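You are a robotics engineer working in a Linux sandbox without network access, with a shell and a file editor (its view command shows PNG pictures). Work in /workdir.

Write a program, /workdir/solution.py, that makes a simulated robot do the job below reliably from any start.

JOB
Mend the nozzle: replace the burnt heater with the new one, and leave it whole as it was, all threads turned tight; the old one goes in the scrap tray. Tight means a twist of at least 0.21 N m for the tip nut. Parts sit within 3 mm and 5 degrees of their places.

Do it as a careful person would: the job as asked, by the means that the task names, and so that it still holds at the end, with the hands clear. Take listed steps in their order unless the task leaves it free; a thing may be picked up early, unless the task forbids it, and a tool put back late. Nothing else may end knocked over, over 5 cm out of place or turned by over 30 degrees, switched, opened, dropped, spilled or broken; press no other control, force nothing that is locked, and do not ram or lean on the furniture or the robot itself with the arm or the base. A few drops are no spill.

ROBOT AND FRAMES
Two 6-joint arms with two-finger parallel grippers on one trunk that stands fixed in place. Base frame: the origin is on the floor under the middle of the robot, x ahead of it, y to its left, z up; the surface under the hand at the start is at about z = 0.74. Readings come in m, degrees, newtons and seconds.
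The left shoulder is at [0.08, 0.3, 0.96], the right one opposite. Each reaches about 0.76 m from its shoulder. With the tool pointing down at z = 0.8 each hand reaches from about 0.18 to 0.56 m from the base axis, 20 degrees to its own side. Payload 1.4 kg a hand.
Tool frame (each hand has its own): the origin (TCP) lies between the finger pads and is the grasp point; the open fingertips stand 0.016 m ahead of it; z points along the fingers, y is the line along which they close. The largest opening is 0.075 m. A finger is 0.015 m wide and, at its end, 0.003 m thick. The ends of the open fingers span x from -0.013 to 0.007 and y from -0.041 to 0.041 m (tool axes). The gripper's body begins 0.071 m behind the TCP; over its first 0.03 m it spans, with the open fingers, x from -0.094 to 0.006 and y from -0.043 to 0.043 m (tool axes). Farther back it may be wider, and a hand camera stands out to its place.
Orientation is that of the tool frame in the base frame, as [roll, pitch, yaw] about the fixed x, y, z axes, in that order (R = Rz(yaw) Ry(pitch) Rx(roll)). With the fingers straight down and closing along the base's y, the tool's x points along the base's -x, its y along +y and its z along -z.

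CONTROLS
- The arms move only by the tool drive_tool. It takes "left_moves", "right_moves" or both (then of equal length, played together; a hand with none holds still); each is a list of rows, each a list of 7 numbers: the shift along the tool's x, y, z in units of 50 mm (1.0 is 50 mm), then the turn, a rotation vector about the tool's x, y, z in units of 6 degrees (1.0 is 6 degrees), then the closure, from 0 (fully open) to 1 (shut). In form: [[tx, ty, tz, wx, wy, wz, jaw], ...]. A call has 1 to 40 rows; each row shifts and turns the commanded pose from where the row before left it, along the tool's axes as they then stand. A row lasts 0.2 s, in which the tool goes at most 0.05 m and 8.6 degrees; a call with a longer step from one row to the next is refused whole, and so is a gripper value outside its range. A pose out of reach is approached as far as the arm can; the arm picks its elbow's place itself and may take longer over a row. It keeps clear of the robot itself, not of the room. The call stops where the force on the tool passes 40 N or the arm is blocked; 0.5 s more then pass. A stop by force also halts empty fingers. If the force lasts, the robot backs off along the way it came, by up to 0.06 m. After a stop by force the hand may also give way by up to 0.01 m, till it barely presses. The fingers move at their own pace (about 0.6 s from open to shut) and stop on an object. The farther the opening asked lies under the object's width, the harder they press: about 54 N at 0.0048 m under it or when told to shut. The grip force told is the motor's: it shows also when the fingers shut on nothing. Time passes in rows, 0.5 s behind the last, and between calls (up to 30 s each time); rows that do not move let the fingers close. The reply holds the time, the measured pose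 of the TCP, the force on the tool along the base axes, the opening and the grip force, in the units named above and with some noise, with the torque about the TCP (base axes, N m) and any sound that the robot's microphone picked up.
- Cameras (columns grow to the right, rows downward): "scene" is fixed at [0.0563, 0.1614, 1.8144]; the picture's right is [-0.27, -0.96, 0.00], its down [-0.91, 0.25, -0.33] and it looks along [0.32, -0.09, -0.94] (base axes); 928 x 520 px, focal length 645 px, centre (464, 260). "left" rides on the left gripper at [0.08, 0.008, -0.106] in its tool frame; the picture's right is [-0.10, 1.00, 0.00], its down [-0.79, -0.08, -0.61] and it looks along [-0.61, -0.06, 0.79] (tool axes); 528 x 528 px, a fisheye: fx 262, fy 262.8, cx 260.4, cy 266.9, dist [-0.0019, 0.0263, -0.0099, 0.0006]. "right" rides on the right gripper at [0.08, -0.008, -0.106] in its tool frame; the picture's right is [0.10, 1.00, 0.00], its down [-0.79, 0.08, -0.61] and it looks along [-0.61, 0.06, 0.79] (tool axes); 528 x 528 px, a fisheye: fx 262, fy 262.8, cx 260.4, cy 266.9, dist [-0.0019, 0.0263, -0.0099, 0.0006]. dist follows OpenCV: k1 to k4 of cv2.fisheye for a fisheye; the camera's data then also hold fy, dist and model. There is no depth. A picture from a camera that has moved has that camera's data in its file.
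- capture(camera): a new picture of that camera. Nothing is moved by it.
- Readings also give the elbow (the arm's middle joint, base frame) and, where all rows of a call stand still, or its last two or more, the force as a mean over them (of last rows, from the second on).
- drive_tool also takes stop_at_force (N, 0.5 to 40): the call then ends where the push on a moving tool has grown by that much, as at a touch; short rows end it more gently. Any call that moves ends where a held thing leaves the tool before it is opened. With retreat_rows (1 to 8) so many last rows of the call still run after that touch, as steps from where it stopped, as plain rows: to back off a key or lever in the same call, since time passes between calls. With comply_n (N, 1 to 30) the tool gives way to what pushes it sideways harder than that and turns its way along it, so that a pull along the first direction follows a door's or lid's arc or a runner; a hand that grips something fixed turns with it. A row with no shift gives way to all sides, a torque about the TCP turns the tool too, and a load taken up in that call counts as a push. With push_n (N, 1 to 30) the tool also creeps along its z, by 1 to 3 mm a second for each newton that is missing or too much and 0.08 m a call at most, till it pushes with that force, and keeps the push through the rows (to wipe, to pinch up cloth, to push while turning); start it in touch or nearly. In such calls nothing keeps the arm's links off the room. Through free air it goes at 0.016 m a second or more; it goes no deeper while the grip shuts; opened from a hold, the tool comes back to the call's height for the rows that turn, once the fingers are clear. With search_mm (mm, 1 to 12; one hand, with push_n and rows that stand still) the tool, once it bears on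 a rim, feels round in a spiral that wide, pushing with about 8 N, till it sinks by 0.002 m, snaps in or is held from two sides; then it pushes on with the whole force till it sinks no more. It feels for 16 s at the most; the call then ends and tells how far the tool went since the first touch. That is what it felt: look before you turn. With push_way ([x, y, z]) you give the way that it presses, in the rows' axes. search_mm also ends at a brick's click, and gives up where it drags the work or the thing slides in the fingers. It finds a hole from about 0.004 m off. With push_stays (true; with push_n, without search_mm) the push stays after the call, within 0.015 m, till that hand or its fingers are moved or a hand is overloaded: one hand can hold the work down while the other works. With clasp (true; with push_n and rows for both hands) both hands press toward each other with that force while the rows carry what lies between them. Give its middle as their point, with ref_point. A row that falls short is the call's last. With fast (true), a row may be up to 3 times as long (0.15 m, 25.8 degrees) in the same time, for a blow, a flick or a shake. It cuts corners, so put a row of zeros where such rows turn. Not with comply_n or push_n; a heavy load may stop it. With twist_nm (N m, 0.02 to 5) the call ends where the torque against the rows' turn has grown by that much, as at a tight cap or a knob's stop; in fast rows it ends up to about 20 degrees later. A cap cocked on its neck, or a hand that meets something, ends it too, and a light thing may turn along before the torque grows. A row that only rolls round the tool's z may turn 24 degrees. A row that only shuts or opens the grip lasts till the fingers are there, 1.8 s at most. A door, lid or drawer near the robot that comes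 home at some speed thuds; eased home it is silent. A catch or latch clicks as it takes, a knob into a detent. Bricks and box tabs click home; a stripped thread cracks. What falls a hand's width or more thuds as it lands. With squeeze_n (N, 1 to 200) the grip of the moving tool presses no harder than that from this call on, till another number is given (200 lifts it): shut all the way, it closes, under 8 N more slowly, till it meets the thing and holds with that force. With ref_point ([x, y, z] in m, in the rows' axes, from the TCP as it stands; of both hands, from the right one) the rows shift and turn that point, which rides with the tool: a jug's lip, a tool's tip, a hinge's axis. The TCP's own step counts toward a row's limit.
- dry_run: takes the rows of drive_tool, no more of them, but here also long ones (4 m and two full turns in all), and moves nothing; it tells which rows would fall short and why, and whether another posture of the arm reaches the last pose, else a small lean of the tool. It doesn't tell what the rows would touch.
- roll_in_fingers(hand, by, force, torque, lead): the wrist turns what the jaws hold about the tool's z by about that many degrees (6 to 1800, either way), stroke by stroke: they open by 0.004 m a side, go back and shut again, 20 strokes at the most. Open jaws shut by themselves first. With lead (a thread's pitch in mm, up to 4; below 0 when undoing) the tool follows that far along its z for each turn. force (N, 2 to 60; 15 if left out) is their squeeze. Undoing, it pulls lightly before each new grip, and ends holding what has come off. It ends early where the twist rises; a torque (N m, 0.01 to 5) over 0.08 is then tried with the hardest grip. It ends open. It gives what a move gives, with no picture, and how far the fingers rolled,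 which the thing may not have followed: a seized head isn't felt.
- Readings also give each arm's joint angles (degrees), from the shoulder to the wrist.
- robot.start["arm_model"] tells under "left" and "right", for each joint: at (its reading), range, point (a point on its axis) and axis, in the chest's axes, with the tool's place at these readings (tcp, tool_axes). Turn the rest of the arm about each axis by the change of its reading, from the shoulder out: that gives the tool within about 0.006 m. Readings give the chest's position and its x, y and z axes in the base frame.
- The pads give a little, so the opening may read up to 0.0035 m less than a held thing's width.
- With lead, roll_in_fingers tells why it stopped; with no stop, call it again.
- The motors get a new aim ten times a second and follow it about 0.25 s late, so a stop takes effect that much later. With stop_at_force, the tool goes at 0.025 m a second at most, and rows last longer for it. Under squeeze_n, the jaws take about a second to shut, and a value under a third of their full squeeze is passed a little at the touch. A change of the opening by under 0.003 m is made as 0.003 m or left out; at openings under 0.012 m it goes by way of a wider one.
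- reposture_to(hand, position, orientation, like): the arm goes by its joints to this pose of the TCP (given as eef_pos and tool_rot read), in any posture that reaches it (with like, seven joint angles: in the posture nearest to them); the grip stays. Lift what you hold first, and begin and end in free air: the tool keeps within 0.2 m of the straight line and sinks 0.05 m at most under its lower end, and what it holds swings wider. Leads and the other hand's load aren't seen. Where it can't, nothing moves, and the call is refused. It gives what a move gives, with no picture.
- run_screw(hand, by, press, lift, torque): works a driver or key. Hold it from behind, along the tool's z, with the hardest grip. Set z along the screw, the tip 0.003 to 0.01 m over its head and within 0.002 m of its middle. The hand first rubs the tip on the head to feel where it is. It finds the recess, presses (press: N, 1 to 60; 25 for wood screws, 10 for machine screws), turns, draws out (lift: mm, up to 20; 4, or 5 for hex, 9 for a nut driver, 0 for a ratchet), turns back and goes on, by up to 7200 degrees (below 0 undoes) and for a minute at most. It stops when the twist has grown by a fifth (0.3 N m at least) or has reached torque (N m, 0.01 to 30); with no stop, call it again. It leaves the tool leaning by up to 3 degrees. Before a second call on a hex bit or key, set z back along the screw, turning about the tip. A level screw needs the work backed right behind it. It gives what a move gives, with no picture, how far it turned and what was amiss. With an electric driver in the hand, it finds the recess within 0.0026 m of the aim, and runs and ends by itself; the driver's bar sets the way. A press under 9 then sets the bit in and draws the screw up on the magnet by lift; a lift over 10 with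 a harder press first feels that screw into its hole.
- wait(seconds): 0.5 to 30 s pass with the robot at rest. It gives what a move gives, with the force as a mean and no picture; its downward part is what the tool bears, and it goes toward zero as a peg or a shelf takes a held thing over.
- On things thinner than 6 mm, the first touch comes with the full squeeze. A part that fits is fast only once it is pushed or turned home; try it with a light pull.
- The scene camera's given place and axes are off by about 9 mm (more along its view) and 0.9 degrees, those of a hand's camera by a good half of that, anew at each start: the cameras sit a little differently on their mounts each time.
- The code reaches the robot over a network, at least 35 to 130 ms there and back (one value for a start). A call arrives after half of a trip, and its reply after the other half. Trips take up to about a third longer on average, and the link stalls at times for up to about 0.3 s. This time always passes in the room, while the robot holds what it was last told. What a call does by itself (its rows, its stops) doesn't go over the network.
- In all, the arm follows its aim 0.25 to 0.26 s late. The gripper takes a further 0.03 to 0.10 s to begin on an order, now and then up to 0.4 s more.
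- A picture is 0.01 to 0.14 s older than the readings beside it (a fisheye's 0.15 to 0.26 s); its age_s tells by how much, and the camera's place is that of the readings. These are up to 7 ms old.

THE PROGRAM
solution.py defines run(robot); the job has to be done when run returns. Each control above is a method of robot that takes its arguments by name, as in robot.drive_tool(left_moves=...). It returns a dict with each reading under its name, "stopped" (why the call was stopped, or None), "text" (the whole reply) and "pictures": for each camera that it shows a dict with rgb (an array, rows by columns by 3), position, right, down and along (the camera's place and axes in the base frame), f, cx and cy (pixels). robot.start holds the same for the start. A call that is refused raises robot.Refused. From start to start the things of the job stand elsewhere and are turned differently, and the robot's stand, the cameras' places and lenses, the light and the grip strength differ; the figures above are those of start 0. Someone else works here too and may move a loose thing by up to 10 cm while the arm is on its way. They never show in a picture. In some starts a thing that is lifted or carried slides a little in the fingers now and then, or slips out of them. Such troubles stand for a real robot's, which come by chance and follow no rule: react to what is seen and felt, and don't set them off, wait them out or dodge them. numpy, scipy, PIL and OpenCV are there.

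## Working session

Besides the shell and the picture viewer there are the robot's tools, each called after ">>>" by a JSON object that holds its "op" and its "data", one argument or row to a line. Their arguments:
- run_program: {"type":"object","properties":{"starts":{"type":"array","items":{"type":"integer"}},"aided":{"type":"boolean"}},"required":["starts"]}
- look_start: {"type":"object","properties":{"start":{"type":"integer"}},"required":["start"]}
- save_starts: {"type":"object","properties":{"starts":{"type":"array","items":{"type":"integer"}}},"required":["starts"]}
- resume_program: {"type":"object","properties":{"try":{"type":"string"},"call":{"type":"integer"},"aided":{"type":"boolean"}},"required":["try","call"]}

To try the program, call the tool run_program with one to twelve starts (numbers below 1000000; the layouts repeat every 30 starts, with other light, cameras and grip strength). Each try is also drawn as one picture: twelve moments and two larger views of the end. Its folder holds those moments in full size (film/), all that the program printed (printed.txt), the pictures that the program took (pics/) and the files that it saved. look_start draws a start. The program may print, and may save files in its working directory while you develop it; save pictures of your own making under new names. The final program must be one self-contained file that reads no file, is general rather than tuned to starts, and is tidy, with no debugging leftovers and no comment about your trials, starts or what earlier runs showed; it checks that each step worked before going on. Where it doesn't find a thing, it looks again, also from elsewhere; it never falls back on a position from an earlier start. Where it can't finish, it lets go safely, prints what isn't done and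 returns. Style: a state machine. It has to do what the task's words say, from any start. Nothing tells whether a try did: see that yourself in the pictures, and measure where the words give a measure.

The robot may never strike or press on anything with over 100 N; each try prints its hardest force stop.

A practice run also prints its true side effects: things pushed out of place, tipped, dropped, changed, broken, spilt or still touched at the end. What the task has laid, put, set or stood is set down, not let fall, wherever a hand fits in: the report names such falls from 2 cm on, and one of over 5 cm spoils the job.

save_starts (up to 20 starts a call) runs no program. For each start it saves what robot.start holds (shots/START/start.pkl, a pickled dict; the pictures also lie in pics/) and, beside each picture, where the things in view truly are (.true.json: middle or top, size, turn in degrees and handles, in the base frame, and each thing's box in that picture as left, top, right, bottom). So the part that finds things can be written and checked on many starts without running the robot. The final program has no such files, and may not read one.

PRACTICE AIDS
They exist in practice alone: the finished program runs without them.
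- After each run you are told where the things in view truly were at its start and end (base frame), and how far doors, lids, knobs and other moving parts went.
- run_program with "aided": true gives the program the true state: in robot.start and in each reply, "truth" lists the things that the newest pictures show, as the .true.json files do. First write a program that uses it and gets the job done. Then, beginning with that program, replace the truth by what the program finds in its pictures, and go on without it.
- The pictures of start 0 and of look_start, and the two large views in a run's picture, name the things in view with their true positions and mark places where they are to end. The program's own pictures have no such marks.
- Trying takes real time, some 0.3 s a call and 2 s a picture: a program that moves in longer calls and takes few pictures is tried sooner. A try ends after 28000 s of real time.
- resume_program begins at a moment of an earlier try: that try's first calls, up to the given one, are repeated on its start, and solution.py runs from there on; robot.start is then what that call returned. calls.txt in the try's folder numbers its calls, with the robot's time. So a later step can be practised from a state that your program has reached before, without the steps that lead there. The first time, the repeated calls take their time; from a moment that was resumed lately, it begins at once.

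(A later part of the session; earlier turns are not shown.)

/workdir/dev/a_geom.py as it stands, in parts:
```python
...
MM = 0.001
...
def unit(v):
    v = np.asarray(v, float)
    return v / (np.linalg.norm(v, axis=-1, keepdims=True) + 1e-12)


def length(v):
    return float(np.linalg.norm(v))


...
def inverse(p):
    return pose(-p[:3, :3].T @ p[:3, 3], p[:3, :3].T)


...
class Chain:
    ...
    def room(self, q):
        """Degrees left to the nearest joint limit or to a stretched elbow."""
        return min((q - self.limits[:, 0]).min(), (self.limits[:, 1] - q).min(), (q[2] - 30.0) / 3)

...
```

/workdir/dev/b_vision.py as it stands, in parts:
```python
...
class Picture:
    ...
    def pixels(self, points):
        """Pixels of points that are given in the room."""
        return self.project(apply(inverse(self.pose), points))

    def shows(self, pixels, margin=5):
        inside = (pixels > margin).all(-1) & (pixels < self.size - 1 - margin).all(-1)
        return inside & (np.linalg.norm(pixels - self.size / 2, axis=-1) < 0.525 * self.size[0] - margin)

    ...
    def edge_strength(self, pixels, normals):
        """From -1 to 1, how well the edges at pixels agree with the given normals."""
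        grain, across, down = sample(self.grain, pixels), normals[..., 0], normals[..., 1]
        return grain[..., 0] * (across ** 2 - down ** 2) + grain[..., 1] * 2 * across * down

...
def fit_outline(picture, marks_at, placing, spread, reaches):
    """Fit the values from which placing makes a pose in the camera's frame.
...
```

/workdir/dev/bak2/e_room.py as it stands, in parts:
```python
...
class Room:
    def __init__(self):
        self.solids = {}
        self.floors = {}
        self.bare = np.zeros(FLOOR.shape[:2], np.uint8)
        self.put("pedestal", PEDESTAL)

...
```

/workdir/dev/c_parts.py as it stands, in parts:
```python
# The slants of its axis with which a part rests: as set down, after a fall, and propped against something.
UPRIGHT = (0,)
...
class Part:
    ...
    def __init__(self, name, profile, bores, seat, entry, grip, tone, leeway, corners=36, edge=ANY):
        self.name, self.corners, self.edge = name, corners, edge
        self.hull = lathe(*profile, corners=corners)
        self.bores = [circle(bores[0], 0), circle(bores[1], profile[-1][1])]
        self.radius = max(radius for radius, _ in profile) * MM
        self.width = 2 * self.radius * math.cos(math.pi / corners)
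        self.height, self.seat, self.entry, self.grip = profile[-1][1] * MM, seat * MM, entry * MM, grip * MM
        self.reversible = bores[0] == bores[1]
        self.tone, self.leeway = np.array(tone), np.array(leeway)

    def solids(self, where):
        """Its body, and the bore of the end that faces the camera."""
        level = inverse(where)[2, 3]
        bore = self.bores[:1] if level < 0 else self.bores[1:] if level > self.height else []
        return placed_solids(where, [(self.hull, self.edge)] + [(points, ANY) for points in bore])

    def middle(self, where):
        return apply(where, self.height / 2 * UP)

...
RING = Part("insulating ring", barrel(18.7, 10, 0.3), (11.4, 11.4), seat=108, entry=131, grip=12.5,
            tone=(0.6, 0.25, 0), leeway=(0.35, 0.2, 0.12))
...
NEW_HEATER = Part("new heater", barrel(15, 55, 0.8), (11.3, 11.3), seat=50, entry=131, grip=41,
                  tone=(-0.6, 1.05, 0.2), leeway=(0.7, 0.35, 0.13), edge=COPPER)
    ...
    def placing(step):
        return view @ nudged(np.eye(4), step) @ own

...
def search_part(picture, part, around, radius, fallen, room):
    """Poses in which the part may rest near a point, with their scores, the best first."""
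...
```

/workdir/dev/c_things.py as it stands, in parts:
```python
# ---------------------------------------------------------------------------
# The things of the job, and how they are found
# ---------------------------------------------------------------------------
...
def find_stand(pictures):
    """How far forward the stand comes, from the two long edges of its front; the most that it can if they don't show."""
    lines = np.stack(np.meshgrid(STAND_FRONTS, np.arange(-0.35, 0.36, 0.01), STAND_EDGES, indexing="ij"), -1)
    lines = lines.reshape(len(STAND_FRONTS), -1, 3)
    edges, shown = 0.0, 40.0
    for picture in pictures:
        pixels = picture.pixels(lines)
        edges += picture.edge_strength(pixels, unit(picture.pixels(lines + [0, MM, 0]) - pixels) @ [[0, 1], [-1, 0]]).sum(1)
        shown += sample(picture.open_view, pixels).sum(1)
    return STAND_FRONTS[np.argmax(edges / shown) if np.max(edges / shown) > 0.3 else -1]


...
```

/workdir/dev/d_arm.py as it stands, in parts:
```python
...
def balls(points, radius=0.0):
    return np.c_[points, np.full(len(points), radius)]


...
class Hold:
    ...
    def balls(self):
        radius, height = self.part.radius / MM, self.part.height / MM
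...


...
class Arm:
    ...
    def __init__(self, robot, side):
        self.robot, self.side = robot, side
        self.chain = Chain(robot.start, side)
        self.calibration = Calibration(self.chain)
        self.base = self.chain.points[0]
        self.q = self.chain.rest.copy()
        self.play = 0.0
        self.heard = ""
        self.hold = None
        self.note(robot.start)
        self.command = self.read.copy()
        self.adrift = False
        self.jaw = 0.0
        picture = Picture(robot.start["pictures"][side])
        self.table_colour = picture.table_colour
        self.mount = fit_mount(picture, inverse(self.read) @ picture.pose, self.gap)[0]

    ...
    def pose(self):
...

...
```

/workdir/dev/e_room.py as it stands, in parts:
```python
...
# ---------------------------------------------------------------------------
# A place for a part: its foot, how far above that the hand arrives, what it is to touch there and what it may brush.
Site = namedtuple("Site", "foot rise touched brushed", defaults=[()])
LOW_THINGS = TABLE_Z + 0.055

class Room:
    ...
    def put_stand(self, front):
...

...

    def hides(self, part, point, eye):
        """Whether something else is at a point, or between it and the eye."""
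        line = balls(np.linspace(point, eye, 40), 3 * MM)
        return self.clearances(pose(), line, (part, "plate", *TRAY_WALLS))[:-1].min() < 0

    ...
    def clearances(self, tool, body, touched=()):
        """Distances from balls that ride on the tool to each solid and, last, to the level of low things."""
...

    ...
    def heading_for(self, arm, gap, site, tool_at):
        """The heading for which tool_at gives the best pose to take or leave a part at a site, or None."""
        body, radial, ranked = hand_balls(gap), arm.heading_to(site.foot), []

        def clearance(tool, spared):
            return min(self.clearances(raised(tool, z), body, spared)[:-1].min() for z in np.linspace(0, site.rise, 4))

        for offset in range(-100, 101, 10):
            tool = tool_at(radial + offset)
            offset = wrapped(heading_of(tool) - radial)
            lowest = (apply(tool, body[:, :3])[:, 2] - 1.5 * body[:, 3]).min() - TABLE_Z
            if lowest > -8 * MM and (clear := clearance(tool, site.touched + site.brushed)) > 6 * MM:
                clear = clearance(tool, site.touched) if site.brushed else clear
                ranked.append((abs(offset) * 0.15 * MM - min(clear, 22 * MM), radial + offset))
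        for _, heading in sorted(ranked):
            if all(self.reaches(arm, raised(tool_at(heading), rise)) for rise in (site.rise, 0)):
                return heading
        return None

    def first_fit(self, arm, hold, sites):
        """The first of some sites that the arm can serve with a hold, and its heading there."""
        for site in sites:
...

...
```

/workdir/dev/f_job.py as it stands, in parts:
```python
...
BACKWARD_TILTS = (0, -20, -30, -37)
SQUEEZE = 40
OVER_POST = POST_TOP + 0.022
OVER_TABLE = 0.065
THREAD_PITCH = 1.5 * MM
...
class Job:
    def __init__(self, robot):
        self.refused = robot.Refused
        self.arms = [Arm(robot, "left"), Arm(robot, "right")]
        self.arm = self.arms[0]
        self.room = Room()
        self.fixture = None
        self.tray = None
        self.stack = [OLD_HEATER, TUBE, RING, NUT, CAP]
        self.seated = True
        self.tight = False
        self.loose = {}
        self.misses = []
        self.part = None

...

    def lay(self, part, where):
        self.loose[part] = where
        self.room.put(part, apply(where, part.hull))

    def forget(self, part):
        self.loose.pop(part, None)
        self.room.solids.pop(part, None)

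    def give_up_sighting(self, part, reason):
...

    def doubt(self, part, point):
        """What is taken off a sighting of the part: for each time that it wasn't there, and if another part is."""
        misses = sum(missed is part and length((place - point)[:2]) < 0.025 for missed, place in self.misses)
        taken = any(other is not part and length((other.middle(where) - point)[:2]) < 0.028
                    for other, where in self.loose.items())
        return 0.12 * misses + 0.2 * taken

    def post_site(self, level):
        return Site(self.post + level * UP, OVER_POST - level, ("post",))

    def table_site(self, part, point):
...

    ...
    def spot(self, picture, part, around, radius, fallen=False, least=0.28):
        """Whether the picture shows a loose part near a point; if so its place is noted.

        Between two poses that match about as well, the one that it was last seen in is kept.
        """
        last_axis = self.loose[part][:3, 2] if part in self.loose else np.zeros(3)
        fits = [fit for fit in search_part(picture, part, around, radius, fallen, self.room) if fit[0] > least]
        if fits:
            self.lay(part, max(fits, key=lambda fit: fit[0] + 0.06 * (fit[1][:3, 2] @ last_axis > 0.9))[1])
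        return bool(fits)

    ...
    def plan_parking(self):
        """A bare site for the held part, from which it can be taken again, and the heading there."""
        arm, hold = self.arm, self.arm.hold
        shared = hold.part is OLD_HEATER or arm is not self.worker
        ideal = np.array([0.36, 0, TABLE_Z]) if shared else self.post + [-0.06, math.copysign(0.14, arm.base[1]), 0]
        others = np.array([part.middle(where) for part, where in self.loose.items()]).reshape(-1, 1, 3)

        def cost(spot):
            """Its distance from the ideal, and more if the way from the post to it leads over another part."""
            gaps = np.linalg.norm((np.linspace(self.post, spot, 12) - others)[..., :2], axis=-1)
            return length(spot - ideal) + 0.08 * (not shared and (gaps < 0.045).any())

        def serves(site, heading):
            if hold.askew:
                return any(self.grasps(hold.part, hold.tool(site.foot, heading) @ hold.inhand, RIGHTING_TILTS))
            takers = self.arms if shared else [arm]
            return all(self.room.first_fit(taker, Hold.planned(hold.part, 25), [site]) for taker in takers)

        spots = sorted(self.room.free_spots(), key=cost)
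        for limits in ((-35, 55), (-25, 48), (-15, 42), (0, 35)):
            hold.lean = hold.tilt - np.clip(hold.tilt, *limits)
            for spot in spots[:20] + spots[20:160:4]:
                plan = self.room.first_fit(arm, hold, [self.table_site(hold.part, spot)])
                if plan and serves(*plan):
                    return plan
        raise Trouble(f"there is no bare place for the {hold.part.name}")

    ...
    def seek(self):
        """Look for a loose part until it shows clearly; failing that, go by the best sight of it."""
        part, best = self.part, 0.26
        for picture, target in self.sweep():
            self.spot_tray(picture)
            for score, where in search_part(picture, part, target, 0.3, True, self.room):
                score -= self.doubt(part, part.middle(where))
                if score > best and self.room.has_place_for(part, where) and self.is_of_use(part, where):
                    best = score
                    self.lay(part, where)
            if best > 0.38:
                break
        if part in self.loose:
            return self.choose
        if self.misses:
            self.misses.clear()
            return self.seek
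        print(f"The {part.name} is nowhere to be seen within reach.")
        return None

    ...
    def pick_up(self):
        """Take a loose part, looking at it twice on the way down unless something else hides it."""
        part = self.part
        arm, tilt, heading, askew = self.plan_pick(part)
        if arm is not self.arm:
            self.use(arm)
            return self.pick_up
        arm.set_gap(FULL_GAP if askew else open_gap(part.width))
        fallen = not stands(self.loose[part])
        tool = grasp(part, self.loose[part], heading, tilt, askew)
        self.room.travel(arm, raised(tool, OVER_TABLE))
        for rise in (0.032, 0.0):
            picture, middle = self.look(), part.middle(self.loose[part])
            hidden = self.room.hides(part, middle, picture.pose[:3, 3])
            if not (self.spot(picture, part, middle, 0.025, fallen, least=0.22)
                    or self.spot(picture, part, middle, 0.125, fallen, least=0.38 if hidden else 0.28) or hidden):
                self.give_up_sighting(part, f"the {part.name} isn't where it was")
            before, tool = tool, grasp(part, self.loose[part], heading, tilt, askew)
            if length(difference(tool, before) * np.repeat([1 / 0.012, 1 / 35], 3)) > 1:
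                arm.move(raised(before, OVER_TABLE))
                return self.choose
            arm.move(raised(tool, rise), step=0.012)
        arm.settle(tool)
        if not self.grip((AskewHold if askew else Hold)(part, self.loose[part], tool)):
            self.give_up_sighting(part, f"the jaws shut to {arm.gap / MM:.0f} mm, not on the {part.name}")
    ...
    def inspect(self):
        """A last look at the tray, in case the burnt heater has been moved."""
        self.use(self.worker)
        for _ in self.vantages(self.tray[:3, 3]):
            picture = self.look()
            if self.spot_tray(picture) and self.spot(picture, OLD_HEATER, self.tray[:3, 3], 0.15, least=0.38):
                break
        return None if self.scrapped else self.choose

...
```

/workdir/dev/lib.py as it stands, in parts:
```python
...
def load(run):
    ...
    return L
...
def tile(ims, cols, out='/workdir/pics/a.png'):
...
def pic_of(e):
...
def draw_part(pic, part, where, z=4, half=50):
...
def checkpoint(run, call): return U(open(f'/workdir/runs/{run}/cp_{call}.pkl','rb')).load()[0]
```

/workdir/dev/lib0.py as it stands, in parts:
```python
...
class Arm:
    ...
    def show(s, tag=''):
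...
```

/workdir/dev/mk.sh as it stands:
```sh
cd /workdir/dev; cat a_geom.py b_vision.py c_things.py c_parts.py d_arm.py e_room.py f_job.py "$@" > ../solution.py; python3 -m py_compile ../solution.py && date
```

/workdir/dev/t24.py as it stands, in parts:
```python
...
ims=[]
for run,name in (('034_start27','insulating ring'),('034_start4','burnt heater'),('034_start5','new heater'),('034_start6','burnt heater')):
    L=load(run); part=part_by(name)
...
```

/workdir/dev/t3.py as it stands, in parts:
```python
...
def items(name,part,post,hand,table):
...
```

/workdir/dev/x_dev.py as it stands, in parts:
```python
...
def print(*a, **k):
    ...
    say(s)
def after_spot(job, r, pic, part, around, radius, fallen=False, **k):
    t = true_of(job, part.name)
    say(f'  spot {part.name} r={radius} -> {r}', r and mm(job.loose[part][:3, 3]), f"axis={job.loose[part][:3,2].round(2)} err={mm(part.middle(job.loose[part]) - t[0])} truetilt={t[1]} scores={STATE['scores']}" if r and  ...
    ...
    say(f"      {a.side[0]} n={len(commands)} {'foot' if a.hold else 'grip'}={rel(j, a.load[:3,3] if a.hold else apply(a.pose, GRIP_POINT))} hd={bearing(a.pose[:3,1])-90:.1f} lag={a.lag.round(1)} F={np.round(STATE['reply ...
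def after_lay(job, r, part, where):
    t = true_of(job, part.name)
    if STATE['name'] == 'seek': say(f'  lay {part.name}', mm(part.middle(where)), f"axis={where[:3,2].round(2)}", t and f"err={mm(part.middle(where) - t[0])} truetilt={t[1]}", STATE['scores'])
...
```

```bash
cd /workdir/dev && python3 - <<'E'
def edit(name, *pairs):
    f = open(name).read()
    for a, b in pairs:
        assert f.count(a) == 1, (name, a, f.count(a))
        f = f.replace(a, b)
    open(name, 'w').write(f)
edit('f_job.py',
("        self.loose = {}\n", "        self.loose = {}\n        self.seen_clearly = set()\n"),
("SQUEEZE = 40\n", "SQUEEZE = 40\nCLEAR_SIGHT = 0.38\n"),
("""    def lay(self, part, where):
        self.loose[part] = where
""", """    def lay(self, part, score, where):
        self.loose[part] = where
        if score > CLEAR_SIGHT:
            self.seen_clearly.add(part)
"""),
("        self.loose.pop(part, None)\n", "        self.loose.pop(part, None)\n        self.seen_clearly.discard(part)\n"),
("""    def doubt(self, part, point):
        \"\"\"What is taken off a sighting of the part: for each time that it wasn't there, and if another part is.\"\"\"
        misses = sum(missed is part and length((place - point)[:2]) < 0.025 for missed, place in self.misses)
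        taken = any(other is not part and length((other.middle(where) - point)[:2]) < 0.028
                    for other, where in self.loose.items())
        return 0.12 * misses + 0.2 * taken
""", """    def doubt(self, part, point):
        \"\"\"What is taken off a sighting of the part at a point, for each time that it wasn't there.\"\"\"
        return 0.12 * sum(missed is part and length((place - point)[:2]) < 0.025 for missed, place in self.misses)

    def sightings(self, picture, part, around, radius, fallen):
        \"\"\"Scores and poses of a loose part in a picture; a place where another part is counts for less.\"\"\"
        others = [other.middle(where) for other, where in self.loose.items() if other is not part]
        return [(score - 0.2 * any(length((other - part.middle(where))[:2]) < 0.028 for other in others), where)
                for score, where in search_part(picture, part, around, radius, fallen, self.room)]
"""),
("""        fits = [fit for fit in search_part(picture, part, around, radius, fallen, self.room) if fit[0] > least]
        if fits:
            self.lay(part, max(fits, key=lambda fit: fit[0] + 0.06 * (fit[1][:3, 2] @ last_axis > 0.9))[1])
""", """        fits = [fit for fit in self.sightings(picture, part, around, radius, fallen) if fit[0] > least]
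        if fits:
            self.lay(part, *max(fits, key=lambda fit: fit[0] + 0.06 * (fit[1][:3, 2] @ last_axis > 0.9)))
"""),
("in search_part(picture, part, target, 0.3, True, self.room):", "in self.sightings(picture, part, target, 0.3, True):"),
("""                    self.lay(part, where)
            if best > 0.38:
""", """                    self.lay(part, score, where)
            if best > CLEAR_SIGHT:
"""),
("""            hidden = self.room.hides(part, middle, picture.pose[:3, 3])
            if not (self.spot(picture, part, middle, 0.025, fallen, least=0.22)
                    or self.spot(picture, part, middle, 0.125, fallen, least=0.38 if hidden else 0.28) or hidden):
""", """            hidden = part in self.seen_clearly and self.room.hides(part, middle, picture.pose[:3, 3], part.radius)
            if not (self.spot(picture, part, middle, 0.025, fallen, least=0.22)
                    or self.spot(picture, part, middle, 0.125, fallen, CLEAR_SIGHT if hidden else 0.28) or hidden):
"""),
("0.15, least=0.38)", "0.15, least=CLEAR_SIGHT)"),
("""            for spot in spots[:20] + spots[20:160:4]:
                plan = self.room.first_fit(arm, hold, [self.table_site(hold.part, spot)])
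""", """            for spot in spots[:20] + spots[20:160:4]:
                site = self.table_site(hold.part, spot)._replace(across=abs(hold.lean) > hold.part.tipping_angle)
                plan = self.room.first_fit(arm, hold, [site])
"""),
("""        \"\"\"A bare site for the held part, from which it can be taken again, and the heading there.\"\"\"
""", """        \"\"\"A bare site for the held part, from which it can be taken again, and the heading there.

        A part that leans too far to stand is laid across the arm's direction, where the wrist can lean either way.
        \"\"\"
"""))
edit('e_room.py',
("""# A place for a part: its foot, how far above that the hand arrives, what it is to touch there and what it may brush.
Site = namedtuple("Site", "foot rise touched brushed", defaults=[()])
""", """# A place for a part: its foot, how far above that the hand arrives, what it is to touch there, what it may brush,
# and whether it should head across the arm's direction rather than along it.
Site = namedtuple("Site", "foot rise touched brushed across", defaults=[(), False])
"""),
("    def hides(self, part, point, eye):", "    def hides(self, part, point, eye, radius=3 * MM):"),
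("40), 3 * MM)", "40), radius)"),
("ranked.append((abs(offset) * 0.15 * MM", "ranked.append((abs(abs(offset) - 90 * site.across) * 0.15 * MM"))
edit('c_parts.py',
("        self.reversible =", "        self.tipping_angle = math.degrees(math.atan2(self.width, self.height))\n        self.reversible ="))
edit('x_dev.py', ("def after_lay(job, r, part, where):", "def after_lay(job, r, part, score, where):"))
E
cat > x_t.py <<'E'
def FIRST(job, name):
    if FRONT: job.room.solids.pop('pedestal', None); job.room.put_stand(FRONT); job.room.shunned = []
    job.seen_clearly = set()
    return getattr(job, name)
RESUME, FRONT = ('034_start5', 409), 0.144
STOP_AT = lambda job, name: name == 'pick_up' and job.part is RING
E
sh mk.sh x_dev.py x_t.py
```

```text
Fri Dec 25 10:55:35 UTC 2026
```

>>> {"op": "resume_program", "data": {
  "try": "034_start5",
  "call": 409,
  "aided": true
}}

```text
start 5: the program ran to its end; ended at 750 s after 7 calls; force stops 0; side effects: none; picture: runs/040_start5/film.png
truly, at the start (base frame, m): new heater middle [0.537, 0.319, 0.768], turned -35.0 degrees; shield tube middle [0.48, 0.2, 0.823], turned -90.0 degrees; insulating ring middle [0.48, 0.2, 0.853], turned -90.0 degrees; tip nut middle [0.48, 0.2, 0.865], turned -90.0 degrees; tip cap middle [0.48, 0.2, 0.881], turned -90.0 degrees; burnt heater middle [0.48, 0.2, 0.817], turned -90.0 degrees; scrap top [0.512, 0.014, 0.744], turned 22.0 degrees; core middle [0.249, 0.18, 0.764], turned -78.0 degrees; scrap tray middle [0.512, 0.014, 0.754], turned 22.0 degrees; leaflet middle [0.755, 0.088, 0.873], turned -87.0 degrees
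truly, at the end (base frame, m): new heater middle [0.534, 0.373, 0.755], turned -104.0 degrees; shield tube middle [0.476, 0.387, 0.758], turned -52.0 degrees; insulating ring middle [0.353, 0.301, 0.745], turned -75.0 degrees; tip nut middle [0.418, 0.337, 0.755], turned -114.0 degrees; tip cap middle [0.418, 0.253, 0.748], turned -62.0 degrees; burnt heater middle [0.51, 0.014, 0.771], turned -119.0 degrees; scrap top [0.512, 0.014, 0.744], turned 22.0 degrees; core middle [0.249, 0.18, 0.764], turned -78.0 degrees; leaflet middle [0.755, 0.088, 0.873], turned -87.0 degrees; scrap tray middle [0.512, 0.014, 0.754], turned 22.0 degrees
Traceback (most recent call last):
  File "solution.py", line 2052, in run
    job.run(FIRST(job, name) if FIRST else getattr(job, name))
    ~~~~~~~^^^^^^^^^^^^^^^^^^^^^^^^^^^^^^^^^^^^^^^^^^^^^^^^^^^
  File "solution.py", line 1237, in run
    state = state()
  File "solution.py", line 2039, in g
    return f(job)
  File "solution.py", line 1768, in pick_up
    or self.spot(picture, part, middle, 0.125, fallen, CLEAR_SIGHT if hidden else 0.28) or hidden):
       ~~~~~~~~~^^^^^^^^^^^^^^^^^^^^^^^^^^^^^^^^^^^^^^^^^^^^^^^^^^^^^^^^^^^^^^^^^^^^^^^
  File "solution.py", line 1980, in g
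    r = f(self, *a, **k); after(self, r, *a, **k); return r
                          ~~~~~^^^^^^^^^^^^^^^^^^
TypeError: after_spot() takes from 6 to 7 positional arguments but 8 were given

end pick_up clock 750.0 calls 416
```

```bash
cd /workdir/dev && grep "==\|>>>" /workdir/runs/040_start5/dev.txt | cut -c1-100 | head -36; sed -i "s/('034_start5', 409), 0.144/('037_start2', 928), None/" x_t.py && sh mk.sh x_dev.py x_t.py
```

```text
[ 409    0.0] == seek part=new heater arm=left stack=0 cpu=0
[ 412  740.1] == pick_up part=new heater arm=left stack=0 cpu=3
[ 416  750.0] >>> Traceback (most recent call last):
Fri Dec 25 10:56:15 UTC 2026
```

```bash
cd /workdir/dev && sed -i 's/radius, fallen=False, \*\*k):/radius, *a, **k):/' x_dev.py && sh mk.sh x_dev.py x_t.py
```

```text
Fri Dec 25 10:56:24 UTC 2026
```

>>> {"op": "resume_program", "data": {
  "try": "037_start2",
  "call": 928,
  "aided": true
}}

```text
start 2: the program ran to its end; ended at 2689 s after 99 calls; force stops 0; side effects: hn shield was dropped, not set down; hn heater was dropped, not set down; hn burnt was dropped, not set down; picture: runs/041_start2/film.png
truly, at the start (base frame, m): new heater middle [0.557, -0.076, 0.768], turned -3.0 degrees; shield tube middle [0.48, 0.05, 0.823], turned -90.0 degrees; insulating ring middle [0.48, 0.05, 0.853], turned -90.0 degrees; tip nut middle [0.48, 0.05, 0.865], turned -90.0 degrees; tip cap middle [0.48, 0.05, 0.881], turned -90.0 degrees; burnt heater middle [0.48, 0.05, 0.817], turned -90.0 degrees; scrap top [0.5, -0.23, 0.744], turned -90.0 degrees; scrap tray middle [0.5, -0.23, 0.754], turned -90.0 degrees; core middle [0.249, 0.03, 0.764], turned -78.0 degrees; leaflet middle [0.697, 0.001, 0.873], turned -87.0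 degrees
truly, at the end (base frame, m): new heater middle [0.48, 0.05, 0.818], turned -98.0 degrees; shield tube middle [0.48, 0.051, 0.823], turned -25.0 degrees; insulating ring middle [0.28, 0.042, 0.745], turned 171.0 degrees; tip nut middle [0.439, 0.19, 0.746], turned -45.0 degrees; burnt heater middle [0.498, -0.232, 0.771], turned 103.0 degrees; scrap top [0.5, -0.23, 0.744], turned -90.0 degrees; leaflet middle [0.697, 0.001, 0.873], turned -87.0 degrees; core middle [0.249, 0.03, 0.764], turned -78.0 degrees; scrap tray middle [0.5, -0.23, 0.754], turned -90.0 degrees
end pick_up clock 2688.5 calls 1027
```

```bash
cd /workdir/dev && grep "==\|>>>\|held share\|spot" /workdir/runs/041_start2/dev.txt | sed 's/shield tube/T/g; s/array//; s/ arm=/ /; s/ stack=1//; s/trim=\[[^]]*\]//; s/scores=.*//; s/foot_in_tool=\[[^]]*\]//' | cut -c1-170 | head -26; sed -i "s/('037_start2', 928), None/('034_start5', 409), 0.144/" x_t.py && sh mk.sh x_dev.py x_t.py
```

```text
[ 928    0.0] == pick_up part=T left cpu=1
[ 932 2559.8]   spot T r=0.025 -> True [350.8 139.4 753.7] axis=[ 0.87 -0.5   0.01] err=[ 3.2 -1.4 -5. ] truetilt=90 
[ 935 2562.7]   spot T r=0.025 -> True [349.9 138.9 753.9] axis=[ 0.87 -0.48  0.02] err=[ 2.5 -1.5 -4.5] truetilt=90 
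[ 941 2570.0]   look#2 sighted=False  held share=0.66  axis=[-0.972  0.003  0.234] lean=90.0 foot=[-126.4   90.8   74.5] err=[ 2.8 -1.1 -2.5] truetilt=91
[ 941 2570.0] == park part=T left cpu=2
[ 944 2579.7]   look#3 sighted=False  held share=0.71  axis=[-0.958  0.001  0.288] lean=59.3 foot=[  7.7 230.2  77.6] err=[ 0.1  1.8 -2.7] truetilt=56
[ 956 2592.3]   spot T r=0.075 -> True [482.9 274.9 755.2] axis=[-0.09 -1.   -0.02] err=[ 0.6  1.6 -4.3] truetilt=90 
[ 956 2592.3] == pick_up part=T left cpu=4
[ 960 2603.5]   spot T r=0.025 -> True [484.4 274.5 754.9] axis=[-0.09 -1.   -0.  ] err=[ 2.1  1.2 -4.2] truetilt=90 
[ 963 2606.3]   spot T r=0.025 -> True [483.7 274.  755.3] axis=[-0.09 -1.    0.  ] err=[ 1.4  0.6 -3.6] truetilt=90 
[ 969 2613.7]   look#7 sighted=False  held share=0.82  axis=[-0.905  0.009 -0.425] lean=89.9 foot=[  9.6 223.7  74.6] err=[ 1.1  0.8 -0.3] truetilt=90
[ 969 2613.7] == park part=T left cpu=6
[ 973 2622.5]   look#8 sighted=True  held share=0.74  axis=[-0.913  0.007 -0.407] lean=20.3 foot=[-119.6   86.2   63.6] err=[-0.6  0.2 -2. ] truetilt=19
[ 983 2633.5]   spot T r=0.075 -> True [361.  130.2 739.4] axis=[ 0.01 -0.01  1.  ] err=[-0.8  0.7 -0.6] truetilt=0 
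[ 983 2633.5] == pick_up part=T left cpu=9
[ 987 2642.4]   spot T r=0.025 -> True [362.1 130.4 739.2] axis=[ 0.01 -0.01  1.  ] err=[ 0.1  0.8 -0.8] truetilt=0 
[ 990 2645.0]   spot T r=0.025 -> True [361.6 130.1 739.7] axis=[ 0.01 -0.01  1.  ] err=[-0.3  0.5 -0.3] truetilt=0 
[ 996 2652.2]   look#12 sighted=False  held share=0.81  axis=[-0.352 -0.004 -0.936] lean=2.1 foot=[-115.5   82.    59.5] err=[-0.3 -0.3  0.5] truetilt=1
[ 996 2652.2] == put_on part=T left cpu=10
[ 999 2659.4]   look#13 sighted=True  held share=0.77  axis=[-0.354 -0.003 -0.935] lean=1.1 foot=[ -0.8   4.7 167.6] err=[-1.3  0.5  0.6] truetilt=0
[1004 2663.8]   look#14 sighted=True  held share=0.77  axis=[-0.355 -0.003 -0.935] lean=0.2 foot=[ -0.9  -0.2 155.8] err=[-0.9  0.7  0.8] truetilt=1
[1022 2683.9] == leave_on part=T left cpu=10
[1027 2688.5] == pick_up part=insulating ring left stack=2 cpu=11
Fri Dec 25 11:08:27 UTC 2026
```

>>> {"op": "resume_program", "data": {
  "try": "034_start5",
  "call": 409,
  "aided": true
}}

```text
start 5: the program ran to its end; ended at 1545 s after 388 calls; force stops 0; side effects: none; picture: runs/042_start5/film.png
truly, at the start (base frame, m): new heater middle [0.537, 0.319, 0.768], turned -35.0 degrees; shield tube middle [0.48, 0.2, 0.823], turned -90.0 degrees; insulating ring middle [0.48, 0.2, 0.853], turned -90.0 degrees; tip nut middle [0.48, 0.2, 0.865], turned -90.0 degrees; tip cap middle [0.48, 0.2, 0.881], turned -90.0 degrees; burnt heater middle [0.48, 0.2, 0.817], turned -90.0 degrees; scrap top [0.512, 0.014, 0.744], turned 22.0 degrees; core middle [0.249, 0.18, 0.764], turned -78.0 degrees; scrap tray middle [0.512, 0.014, 0.754], turned 22.0 degrees; leaflet middle [0.755, 0.088, 0.873], turned -87.0 degrees
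truly, at the end (base frame, m): new heater middle [0.534, 0.373, 0.755], turned -104.0 degrees; shield tube middle [0.476, 0.387, 0.758], turned -52.0 degrees; insulating ring middle [0.353, 0.301, 0.745], turned -75.0 degrees; tip nut middle [0.418, 0.337, 0.755], turned -114.0 degrees; tip cap middle [0.418, 0.253, 0.748], turned -62.0 degrees; burnt heater middle [0.51, 0.014, 0.771], turned -119.0 degrees; scrap top [0.512, 0.014, 0.744], turned 22.0 degrees; core middle [0.249, 0.18, 0.764], turned -78.0 degrees
Trouble: the new heater isn't where it was.
Trouble: the new heater isn't where it was.
Trouble: the new heater isn't where it was.
Trouble: the new heater isn't where it was.
Trouble: the new heater isn't where it was.
Trouble: the new heater isn't where it was.
Not done: the new heater isn't fitted; the shield tube isn't fitted; the insulating ring isn't fitted; the tip nut isn't fitted; the tip cap isn't fitted; the tip nut isn't tightened.
end wind_up clock 1544.5 calls 797
```

```bash
cd /workdir/dev && grep "==\|>>>\|lay\|spot\|look" /workdir/runs/042_start5/dev.txt | cut -c1-200 | head -9; cat > t31.py <<'E'
from lib import *
L = load('042_start5')
job = checkpoint('042_start5', 412)
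w = job.loose[NEW_HEATER]
ims = [draw_part(pic_of(L[k]), NEW_HEATER, w, 3, 100) for k in (0, 1)]
tile(ims, 2)
pic = pic_of(L[1])
line = balls(np.linspace(NEW_HEATER.middle(w), pic.pose[:3,3], 40), 0)
print([getattr(k,'name',k) for k in job.room.solids], (job.room.clearances(pose(), line)*1000).round(), job.seen_clearly)
print({p.name: p.middle(w) for p, w in job.loose.items()})
E
python3 t31.py
```

```text
[ 409    0.0] == seek part=new heater arm=left stack=0 cpu=0
[ 412  740.1]   look#0 sighted=True trim=[ 0.2  0.6 -0.5  0.1 -0.2 -0. ]
[ 412  740.1]   lay new heater [536.6 368.6 751.4] axis=[-0.96  0.28  0.  ] err=[ 2.3  2.2 -3.6] truetilt=90 [(0.51, 0), (0.51, 0), (0.5, 0), (0.5, 0)]
[ 412  740.1] == pick_up part=new heater arm=left stack=0 cpu=2
[ 416  749.6]   look#1 sighted=False trim=[ 0.2  0.6 -0.5  0.1 -0.2 -0. ]
[ 416  749.6]   spot new heater r=0.025 -> False False ('true', array([534.2, 366.5, 755. ]), 90, [(0.14, 0), (0.06, 0), (0.05, 0), (0.05, 0)])
[ 416  749.6]   spot new heater r=0.125 -> False False ('true', array([534.2, 366.5, 755. ]), 90, [(0.14, 0), (0.06, 0), (0.05, 0), (0.05, 0)])
[ 416  749.6] >>> Trouble: the new heater isn't where it was.
[ 416  749.6] == recover part=new heater arm=left stack=0 cpu=4
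['plate', 'block', 'post', 'leaflet', 'front wall', 'back wall', 'left wall', 'right wall', 'tip cap', 'tip nut', 'insulating ring', 'shield tube', 'burnt heater', 'stand', 'new heater'] [100. 139. 164. 110. 378. 282. 282. 282.  68. 760. 122. 100. 349. 253. -15. -44.] {<lib.Part object at 0x7f6a9f0fc3b0>}
{'tip cap': array([0.4145, 0.3351, 0.7467]), 'tip nut': array([ 0.5099, -0.4718,  0.7539]), 'insulating ring': array([0.3508, 0.3042, 0.7452]), 'shield tube': array([0.3403, 0.3115, 0.7653]), 'burnt heater': array([0.4922, 0.0072, 0.7715]), 'new heater': array([0.5366, 0.3686, 0.7514])}
```

View /workdir/pics/a.png

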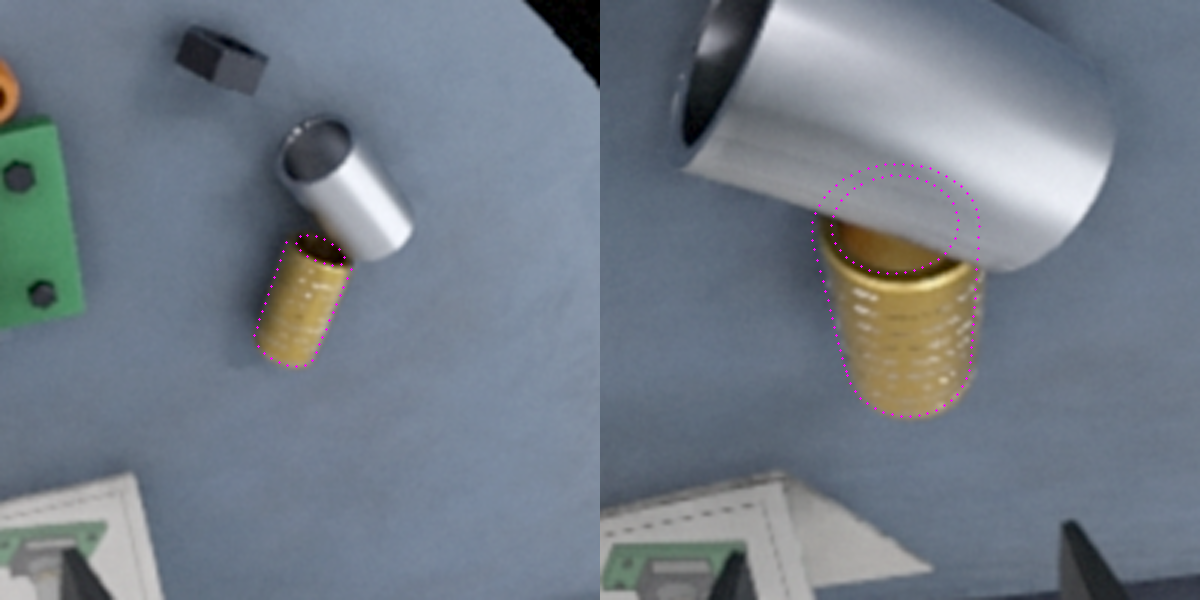

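```bash
cd /workdir/dev && cat > ed.py <<'E'
def edit(name, *pairs):
    f = open(name).read()
    for a, b in pairs:
        assert f.count(a) == 1, (name, a, f.count(a))
        f = f.replace(a, b)
    open(name, 'w').write(f)
E
python3 - <<'E'
from ed import edit
edit('f_job.py',
("""            hidden = part in self.seen_clearly and self.room.hides(part, middle, picture.pose[:3, 3], part.radius)
            if not (self.spot(picture, part, middle, 0.025, fallen, least=0.22)
                    or self.spot(picture, part, middle, 0.125, fallen, CLEAR_SIGHT if hidden else 0.28) or hidden):
""", """            hidden = self.doubt(part, middle) or self.room.hides(part, middle, picture.pose[:3, 3], part.radius)
            trusted = hidden and part in self.seen_clearly
            if not (self.spot(picture, part, middle, 0.025, fallen, least=0.22)
                    or self.spot(picture, part, middle, 0.125, fallen, CLEAR_SIGHT if trusted else 0.28) or trusted):
"""),
('''"""Take a loose part, looking at it twice on the way down unless something else hides it."""''',
 '''"""Take a loose part, looking at it twice on the way down; where it is hidden, a clear earlier sight will do."""'''))
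E
sh mk.sh x_dev.py x_t.py
```

```text
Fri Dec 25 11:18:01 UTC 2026
```

>>> {"op": "resume_program", "data": {
  "try": "034_start5",
  "call": 409,
  "aided": true
}}

```text
start 5: the program ran to its end; ended at 985 s after 177 calls; force stops 0; side effects: none; picture: runs/043_start5/film.png
truly, at the start (base frame, m): new heater middle [0.537, 0.319, 0.768], turned -35.0 degrees; shield tube middle [0.48, 0.2, 0.823], turned -90.0 degrees; insulating ring middle [0.48, 0.2, 0.853], turned -90.0 degrees; tip nut middle [0.48, 0.2, 0.865], turned -90.0 degrees; tip cap middle [0.48, 0.2, 0.881], turned -90.0 degrees; burnt heater middle [0.48, 0.2, 0.817], turned -90.0 degrees; scrap top [0.512, 0.014, 0.744], turned 22.0 degrees; core middle [0.249, 0.18, 0.764], turned -78.0 degrees; scrap tray middle [0.512, 0.014, 0.754], turned 22.0 degrees; leaflet middle [0.755, 0.088, 0.873], turned -87.0 degrees
truly, at the end (base frame, m): shield tube middle [0.479, 0.2, 0.823], turned 179.0 degrees; insulating ring middle [0.353, 0.301, 0.745], turned -75.0 degrees; tip nut middle [0.418, 0.337, 0.755], turned -114.0 degrees; tip cap middle [0.418, 0.253, 0.748], turned -62.0 degrees; burnt heater middle [0.51, 0.014, 0.771], turned -119.0 degrees; scrap top [0.512, 0.014, 0.744], turned 22.0 degrees; scrap tray middle [0.512, 0.014, 0.754], turned 22.0 degrees; core middle [0.249, 0.18, 0.764], turned -78.0 degrees; leaflet middle [0.755, 0.088, 0.873], turned -87.0 degrees
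Trouble: the new heater isn't where it was.
end pick_up clock 984.4 calls 586
```

```bash
cd /workdir/dev && grep "==\|>>>" /workdir/runs/043_start5/dev.txt | cut -c1-100 | head -40
```

```text
[ 409    0.0] == seek part=new heater arm=left stack=0 cpu=0
[ 412  740.1] == pick_up part=new heater arm=left stack=0 cpu=3
[ 416  749.9] >>> Trouble: the new heater isn't where it was.
[ 416  749.9] == recover part=new heater arm=left stack=0 cpu=4
[ 418  752.2] == seek part=new heater arm=left stack=0 cpu=4
[ 424  765.0] == pick_up part=new heater arm=left stack=0 cpu=8
[ 441  789.8] == park part=new heater arm=left stack=0 cpu=11
[ 454  809.0] == pick_up part=new heater arm=left stack=0 cpu=12
[ 468  827.6] == put_on part=new heater arm=left stack=0 cpu=13
[ 503  866.9] == leave_on part=new heater arm=left stack=0 cpu=14
[ 508  871.5] == pick_up part=shield tube arm=left stack=1 cpu=14
[ 513  888.2] == pick_up part=shield tube arm=left stack=1 cpu=21
[ 528  910.4] == park part=shield tube arm=left stack=1 cpu=24
[ 541  929.5] == pick_up part=shield tube arm=left stack=1 cpu=27
[ 554  948.1] == put_on part=shield tube arm=left stack=1 cpu=28
[ 581  979.8] == leave_on part=shield tube arm=left stack=1 cpu=29
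[ 586  984.4] == pick_up part=insulating ring arm=left stack=2 cpu=30
```

```bash
cd /workdir/dev && mkdir -p bak3 && cp a_geom.py b_vision.py c_things.py c_parts.py d_arm.py e_room.py f_job.py x_dev.py bak3/ && sed -n 1,60p a_geom.py; sed -n 140,250p b_vision.py; awk 'length > 120 {print FILENAME": "FNR": "length}' a_geom.py b_vision.py c_things.py c_parts.py d_arm.py e_room.py f_job.py
```

```text
import contextlib
import itertools
import math
from collections import Counter, namedtuple
from functools import cached_property, partial

import cv2
import numpy as np
from scipy.spatial import ConvexHull
from scipy.spatial.transform import Rotation

# ---------------------------------------------------------------------------
# Geometry helpers. Lengths are in metres, angles in degrees, poses are 4 x 4.
# ---------------------------------------------------------------------------
MM = 0.001
UP = np.array([0.0, 0.0, 1.0])
TABLE_Z = 0.74


def unit(v):
    v = np.asarray(v, float)
    return v / (np.linalg.norm(v, axis=-1, keepdims=True) + 1e-12)


def length(v):
    return float(np.linalg.norm(v))


def turn(vector):
    """Rotation matrix of a rotation vector."""
    return cv2.Rodrigues(np.radians(np.asarray(vector, float)))[0]


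def turn_of(matrix):
    return Rotation.from_matrix(matrix).as_rotvec(degrees=True)


def pose(position=(0, 0, 0), rotation=None):
    result = np.eye(4)
    result[:3, 3] = position
    if rotation is not None:
        result[:3, :3] = rotation
    return result


def inverse(p):
    return pose(-p[:3, :3].T @ p[:3, 3], p[:3, :3].T)


def apply(p, points):
    return np.asarray(points, float) @ p[:3, :3].T + p[:3, 3]


def shifted(p, shift):
    return pose(p[:3, 3] + shift, p[:3, :3])


def raised(p, height):
    return shifted(p, height * UP)

    local = points @ np.array([across, np.cross(ahead, across), ahead]).T
    flat = (1000 * local[:, :2] / np.maximum(local[:, 2:], 1e-4)).astype(np.float32)
    outline = points[cv2.convexHull(flat, returnPoints=False)[:, 0]]
    normals = unit(np.cross(outline, np.roll(outline, -1, 0)))
    return outline, normals * np.sign(normals @ ahead)[:, None]


def outline_marks(picture, solids, spacing=2.5):
    """Visible points on the outlines of solids: points, pixel normals, colours.

    A solid is (corner points in the camera's frame, colour). Later solids hide
    earlier ones; one without a colour only hides.
    """
    outlines = [silhouette(points) for points, _ in solids]
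    marks = [(np.zeros((0, 3)), np.zeros((0, 2)), np.zeros((0, 4)))]
    for k, (corners, colour) in enumerate(solids):
        if colour is None or corners[:, 2].min() <= 0:
            continue
        first, inward = outlines[k]
        second = np.roll(first, -1, 0)
        lengths = np.linalg.norm(picture.project(first) - picture.project(second), axis=1) + 1e-9
        ends = np.r_[0, np.cumsum(lengths)]
        places = np.arange(spacing / 2, min(ends[-1], 3000), spacing)
        edge = np.searchsorted(ends, places) - 1
        way = second[edge] - first[edge]
        points = first[edge] + ((places - ends[edge]) / lengths[edge])[:, None] * way
        pixels = picture.project(points)
        along = unit(picture.project(points + 1e-3 * way) - pixels)
        normals = np.stack([along[:, 1], -along[:, 0]], 1)
        normals *= -np.sign(((picture.project(points + 1e-4 * inward[edge]) - pixels) * normals).sum(1))[:, None]
        seen = picture.shows(pixels)
        for _, cover in outlines[k + 1:]:
            seen &= (unit(points) @ cover.T).min(1) < -2.5 / picture.focal[0]
        marks.append((points[seen], normals[seen], np.tile(colour, (seen.sum(), 1))))
    return [np.vstack(column) for column in zip(*marks)]


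def fit_outline(picture, marks_at, placing, spread, reaches):
    """Fit the values from which placing makes a pose in the camera's frame.

    Returns the values, the number of marks that lie on an edge, and their share.
    """
    spread = np.asarray(spread, float)
    values = np.zeros(len(spread))
    hits, total = 0, 1
    for reach in reaches:
        placed = placing(values * spread)
        points, normals, colours = marks_at(placed)
        if len(points) < 8:
            return values * spread, 0, 0.0
        pixels, found = picture.edges(picture.project(points), normals, colours, reach)
        own = apply(inverse(placed), points)[found]
        pixels, normals, total = pixels[found], normals[found], len(points)
        soft = max(0.35, reach / 6)

        def misses(v):
            return ((picture.project(apply(placing(v * spread), own)) - pixels) * normals).sum(1)

        for _ in range(5):
            miss = misses(values)
            jac = np.stack([(misses(values + 1e-3 * e) - miss) / 1e-3 for e in np.eye(len(values))], 1)
            weight = 1 / (soft ** 2 + miss ** 2) / 4
            normal = jac.T @ (jac * weight[:, None]) + np.eye(len(values))
            values = values - np.linalg.solve(normal, jac.T @ (weight * miss) + values)
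        hits = int((np.abs(misses(values)) < 0.8).sum())
    return values * spread, hits, hits / total


# One finger's outline as the hand camera sees it (mm, tool frame, y from the pad's face).
FINGER_OUTLINE = np.array([[-48.14, 1.93, -35.72], [-6.39, -0.11, 12.8], [6.23, 0.22, 15.16],
                           [7.43, 2.59, 14.4], [7.61, 7.4, -13.24], [7.53, 23.43, -51.61]]) * MM
FINGER_TIP = np.vstack([FINGER_OUTLINE[1:5], np.array([[7.5, 0, -13], [-29, 1, -13], [-29, 7, -13]]) * MM])
FINGER_ROOT = np.vstack([FINGER_OUTLINE[[0, 4, 5]], np.array([[7.5, 0, -13], [-29, 1, -13], [7.5, 2, -70],
                                                              [7.5, 26, -70], [-75, 2, -70], [-75, 26, -70]]) * MM])
PALM = block(52, 60, -85, -58) + [-42 * MM, 0, 0]
GRIP_POINT = np.array([0.0, 0.0, 7 * MM])


def on_finger(points, side, gap):
    return points * [1, side, 1] + [0, side * gap / 2, 0]


def hand_solids(gap):
    """The hand in the tool's frame, as solids that hide things."""
    fingers = [on_finger(piece, side, gap) for side in (1, -1) for piece in (FINGER_TIP, FINGER_ROOT)]
    return [(points, None) for points in fingers + [PALM]]


def fit_mount(picture, mount, gap):
    """Where the camera really sits on the hand, from the open fingers' outlines."""
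    def marks_at(tool):
        points, normals = [], []
        for side in (1, -1):
            corners = apply(tool, on_finger(FINGER_OUTLINE, side, gap))
            for edge, (count, begin, end) in enumerate([(34, 0.15, 1), (7, 0, 1), (3, 0, 1), (14, 0, 1), (28, 0, 0.9)]):
                way = corners[edge + 1] - corners[edge]
                line = corners[edge] + np.outer(begin + (end - begin) * (np.arange(count) + 0.5) / count, way)
                along = unit(picture.project(line + 1e-3 * way) - picture.project(line))
                points.append(line)
                normals.append(side * np.stack([along[:, 1], -along[:, 0]], 1))
        points = np.vstack(points)
        return points, np.vstack(normals), np.tile(BLACK, (len(points), 1))

    def placing(step):
        return inverse(mount @ nudged(np.eye(4), step))

    spread = [3 * MM, 3 * MM, 6 * MM, 0.32, 0.32, 0.32]
    step, _, share = fit_outline(picture, marks_at, placing, spread, (24, 16, 10, 6, 3, 2, 2))
    return inverse(placing(step)), share


c_things.py: 106: 121
c_things.py: 112: 124
```

```bash
cd /workdir/dev && python3 - <<'E'
from ed import edit
edit('a_geom.py', ("import contextlib\n", '''"""Mend the nozzle: replace the burnt heater, and put the burnt one in the scrap tray.

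The cap, nut, ring, tube and heater are taken off the post one by one and stood on bare table; the new heater and
the other parts then go back on in reverse order. Everything is found by fitting known outlines to the pictures of
the hand cameras. The fixture's outline also tells where the hand really is, as the joints' readings are off.
"""
import contextlib
'''))
edit('b_vision.py', ("""    step, _, share = fit_outline(picture, marks_at, placing, spread, (24, 16, 10, 6, 3, 2, 2))
    return inverse(placing(step)), share
""", """    return inverse(placing(fit_outline(picture, marks_at, placing, spread, (24, 16, 10, 6, 3, 2, 2))[0]))
"""),
("            for edge, (count, begin, end) in enumerate([(34, 0.15, 1), (7, 0, 1), (3, 0, 1), (14, 0, 1), (28, 0, 0.9)]):\n",
 "            for edge, (count, begin, end) in enumerate(FINGER_MARKS):\n"),
("FINGER_TIP = np", "FINGER_MARKS = [(34, 0.15, 1), (7, 0, 1), (3, 0, 1), (14, 0, 1), (28, 0, 0.9)]  # for each edge: how many, from, to\nFINGER_TIP = np"))
edit('d_arm.py', ("picture.pose, self.gap)[0]", "picture.pose, self.gap)"))
edit('c_things.py',
("# The things of the job, and how they are found", "# The fixture and the things round it, and how they are found"),
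('''"""How far forward the stand comes, from the two long edges of its front; the most that it can if they don't show."""''',
 '''"""How far forward the stand comes, from the two long edges of its front; the most that it can if none shows."""'''),
("""        edges += picture.edge_strength(pixels, unit(picture.pixels(lines + [0, MM, 0]) - pixels) @ [[0, 1], [-1, 0]]).sum(1)
""", """        normals = unit(picture.pixels(lines + [0, MM, 0]) - pixels) @ [[0, 1], [-1, 0]]
        edges += picture.edge_strength(pixels, normals).sum(1)
"""))
edit('c_parts.py', ("# The slants of its axis", """# ---------------------------------------------------------------------------
# The nozzle's parts, and how they are found
# ---------------------------------------------------------------------------
# The slants of its axis"""))
E
sh mk.sh && cat > unused.py <<'E'
import ast, collections, re
src = open('/workdir/solution.py').read(); tree = ast.parse(src)
loads = collections.Counter(); defs = {}
for n in ast.walk(tree):
    if isinstance(n, ast.Name):
        if isinstance(n.ctx, ast.Load): loads[n.id] += 1
        else: defs.setdefault(n.id, n.lineno)
    elif isinstance(n, ast.Attribute):
        if isinstance(n.ctx, ast.Load): loads[n.attr] += 1
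        else: defs.setdefault(n.attr, n.lineno)
    elif isinstance(n, (ast.FunctionDef, ast.ClassDef)): defs.setdefault(n.name, n.lineno)
    elif isinstance(n, ast.alias): defs.setdefault((n.asname or n.name), n.lineno)
print('unused', [(k, v) for k, v in defs.items() if not loads[k]])
for f in ast.walk(tree):
    if isinstance(f, ast.FunctionDef):
        st = {n.id for n in ast.walk(f) if isinstance(n, ast.Name) and isinstance(n.ctx, ast.Store)} | {a.arg for a in f.args.args}
        ld = {n.id for n in ast.walk(f) if isinstance(n, ast.Name) and isinstance(n.ctx, ast.Load)}
        if st - ld - {'_', 'self'}: print(f.name, st - ld - {'_', 'self'})
print('long', [i + 1 for i, l in enumerate(src.split('\n')) if len(l) > 120], 'lines', src.count('\n'))
print('blank', [i+1 for i, m in enumerate(src.split('\n')) if m.startswith(('def ', 'class ')) and src.split('\n')[i-2:i] != ['', ''] ])
E
python3 unused.py; grep -n "^# ----" -B2 ../solution.py | grep -v "^--" | head -60 | cut -c1-60
```

```text
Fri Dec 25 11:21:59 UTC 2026
unused [('_', 147)]
long [] lines 1952
blank []
16-from scipy.spatial.transform import Rotation
17-
18:# -------------------------------------------------------
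19-# Geometry helpers. Lengths are in metres, angles in degr
20:# -------------------------------------------------------
102-
103-
104:# ------------------------------------------------------
105-# Kinematics, with the errors that lie between the readi
106:# ------------------------------------------------------
224-
225-
226:# ------------------------------------------------------
227-# Pictures, and fitting the outlines of known shapes to 
228:# ------------------------------------------------------
474-
475-
476:# ------------------------------------------------------
477-# The fixture and the things round it, and how they are 
478:# ------------------------------------------------------
603-
604-
605:# ------------------------------------------------------
606-# The nozzle's parts, and how they are found
607:# ------------------------------------------------------
784-
785-
786:# ------------------------------------------------------
787-# One arm: friction-compensated moves of the real hand
788:# ------------------------------------------------------
1054-
1055-
1056:# -----------------------------------------------------
1057-# The room: what is in the way, and ways round it
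1058:# -----------------------------------------------------
1204-
1205-
1206:# -----------------------------------------------------
1207-# The job, as a state machine: each state returns the n
1208:# -----------------------------------------------------
```

```bash
cd /workdir/dev && sh mk.sh x_dev.py
```

```text
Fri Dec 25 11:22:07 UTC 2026
```

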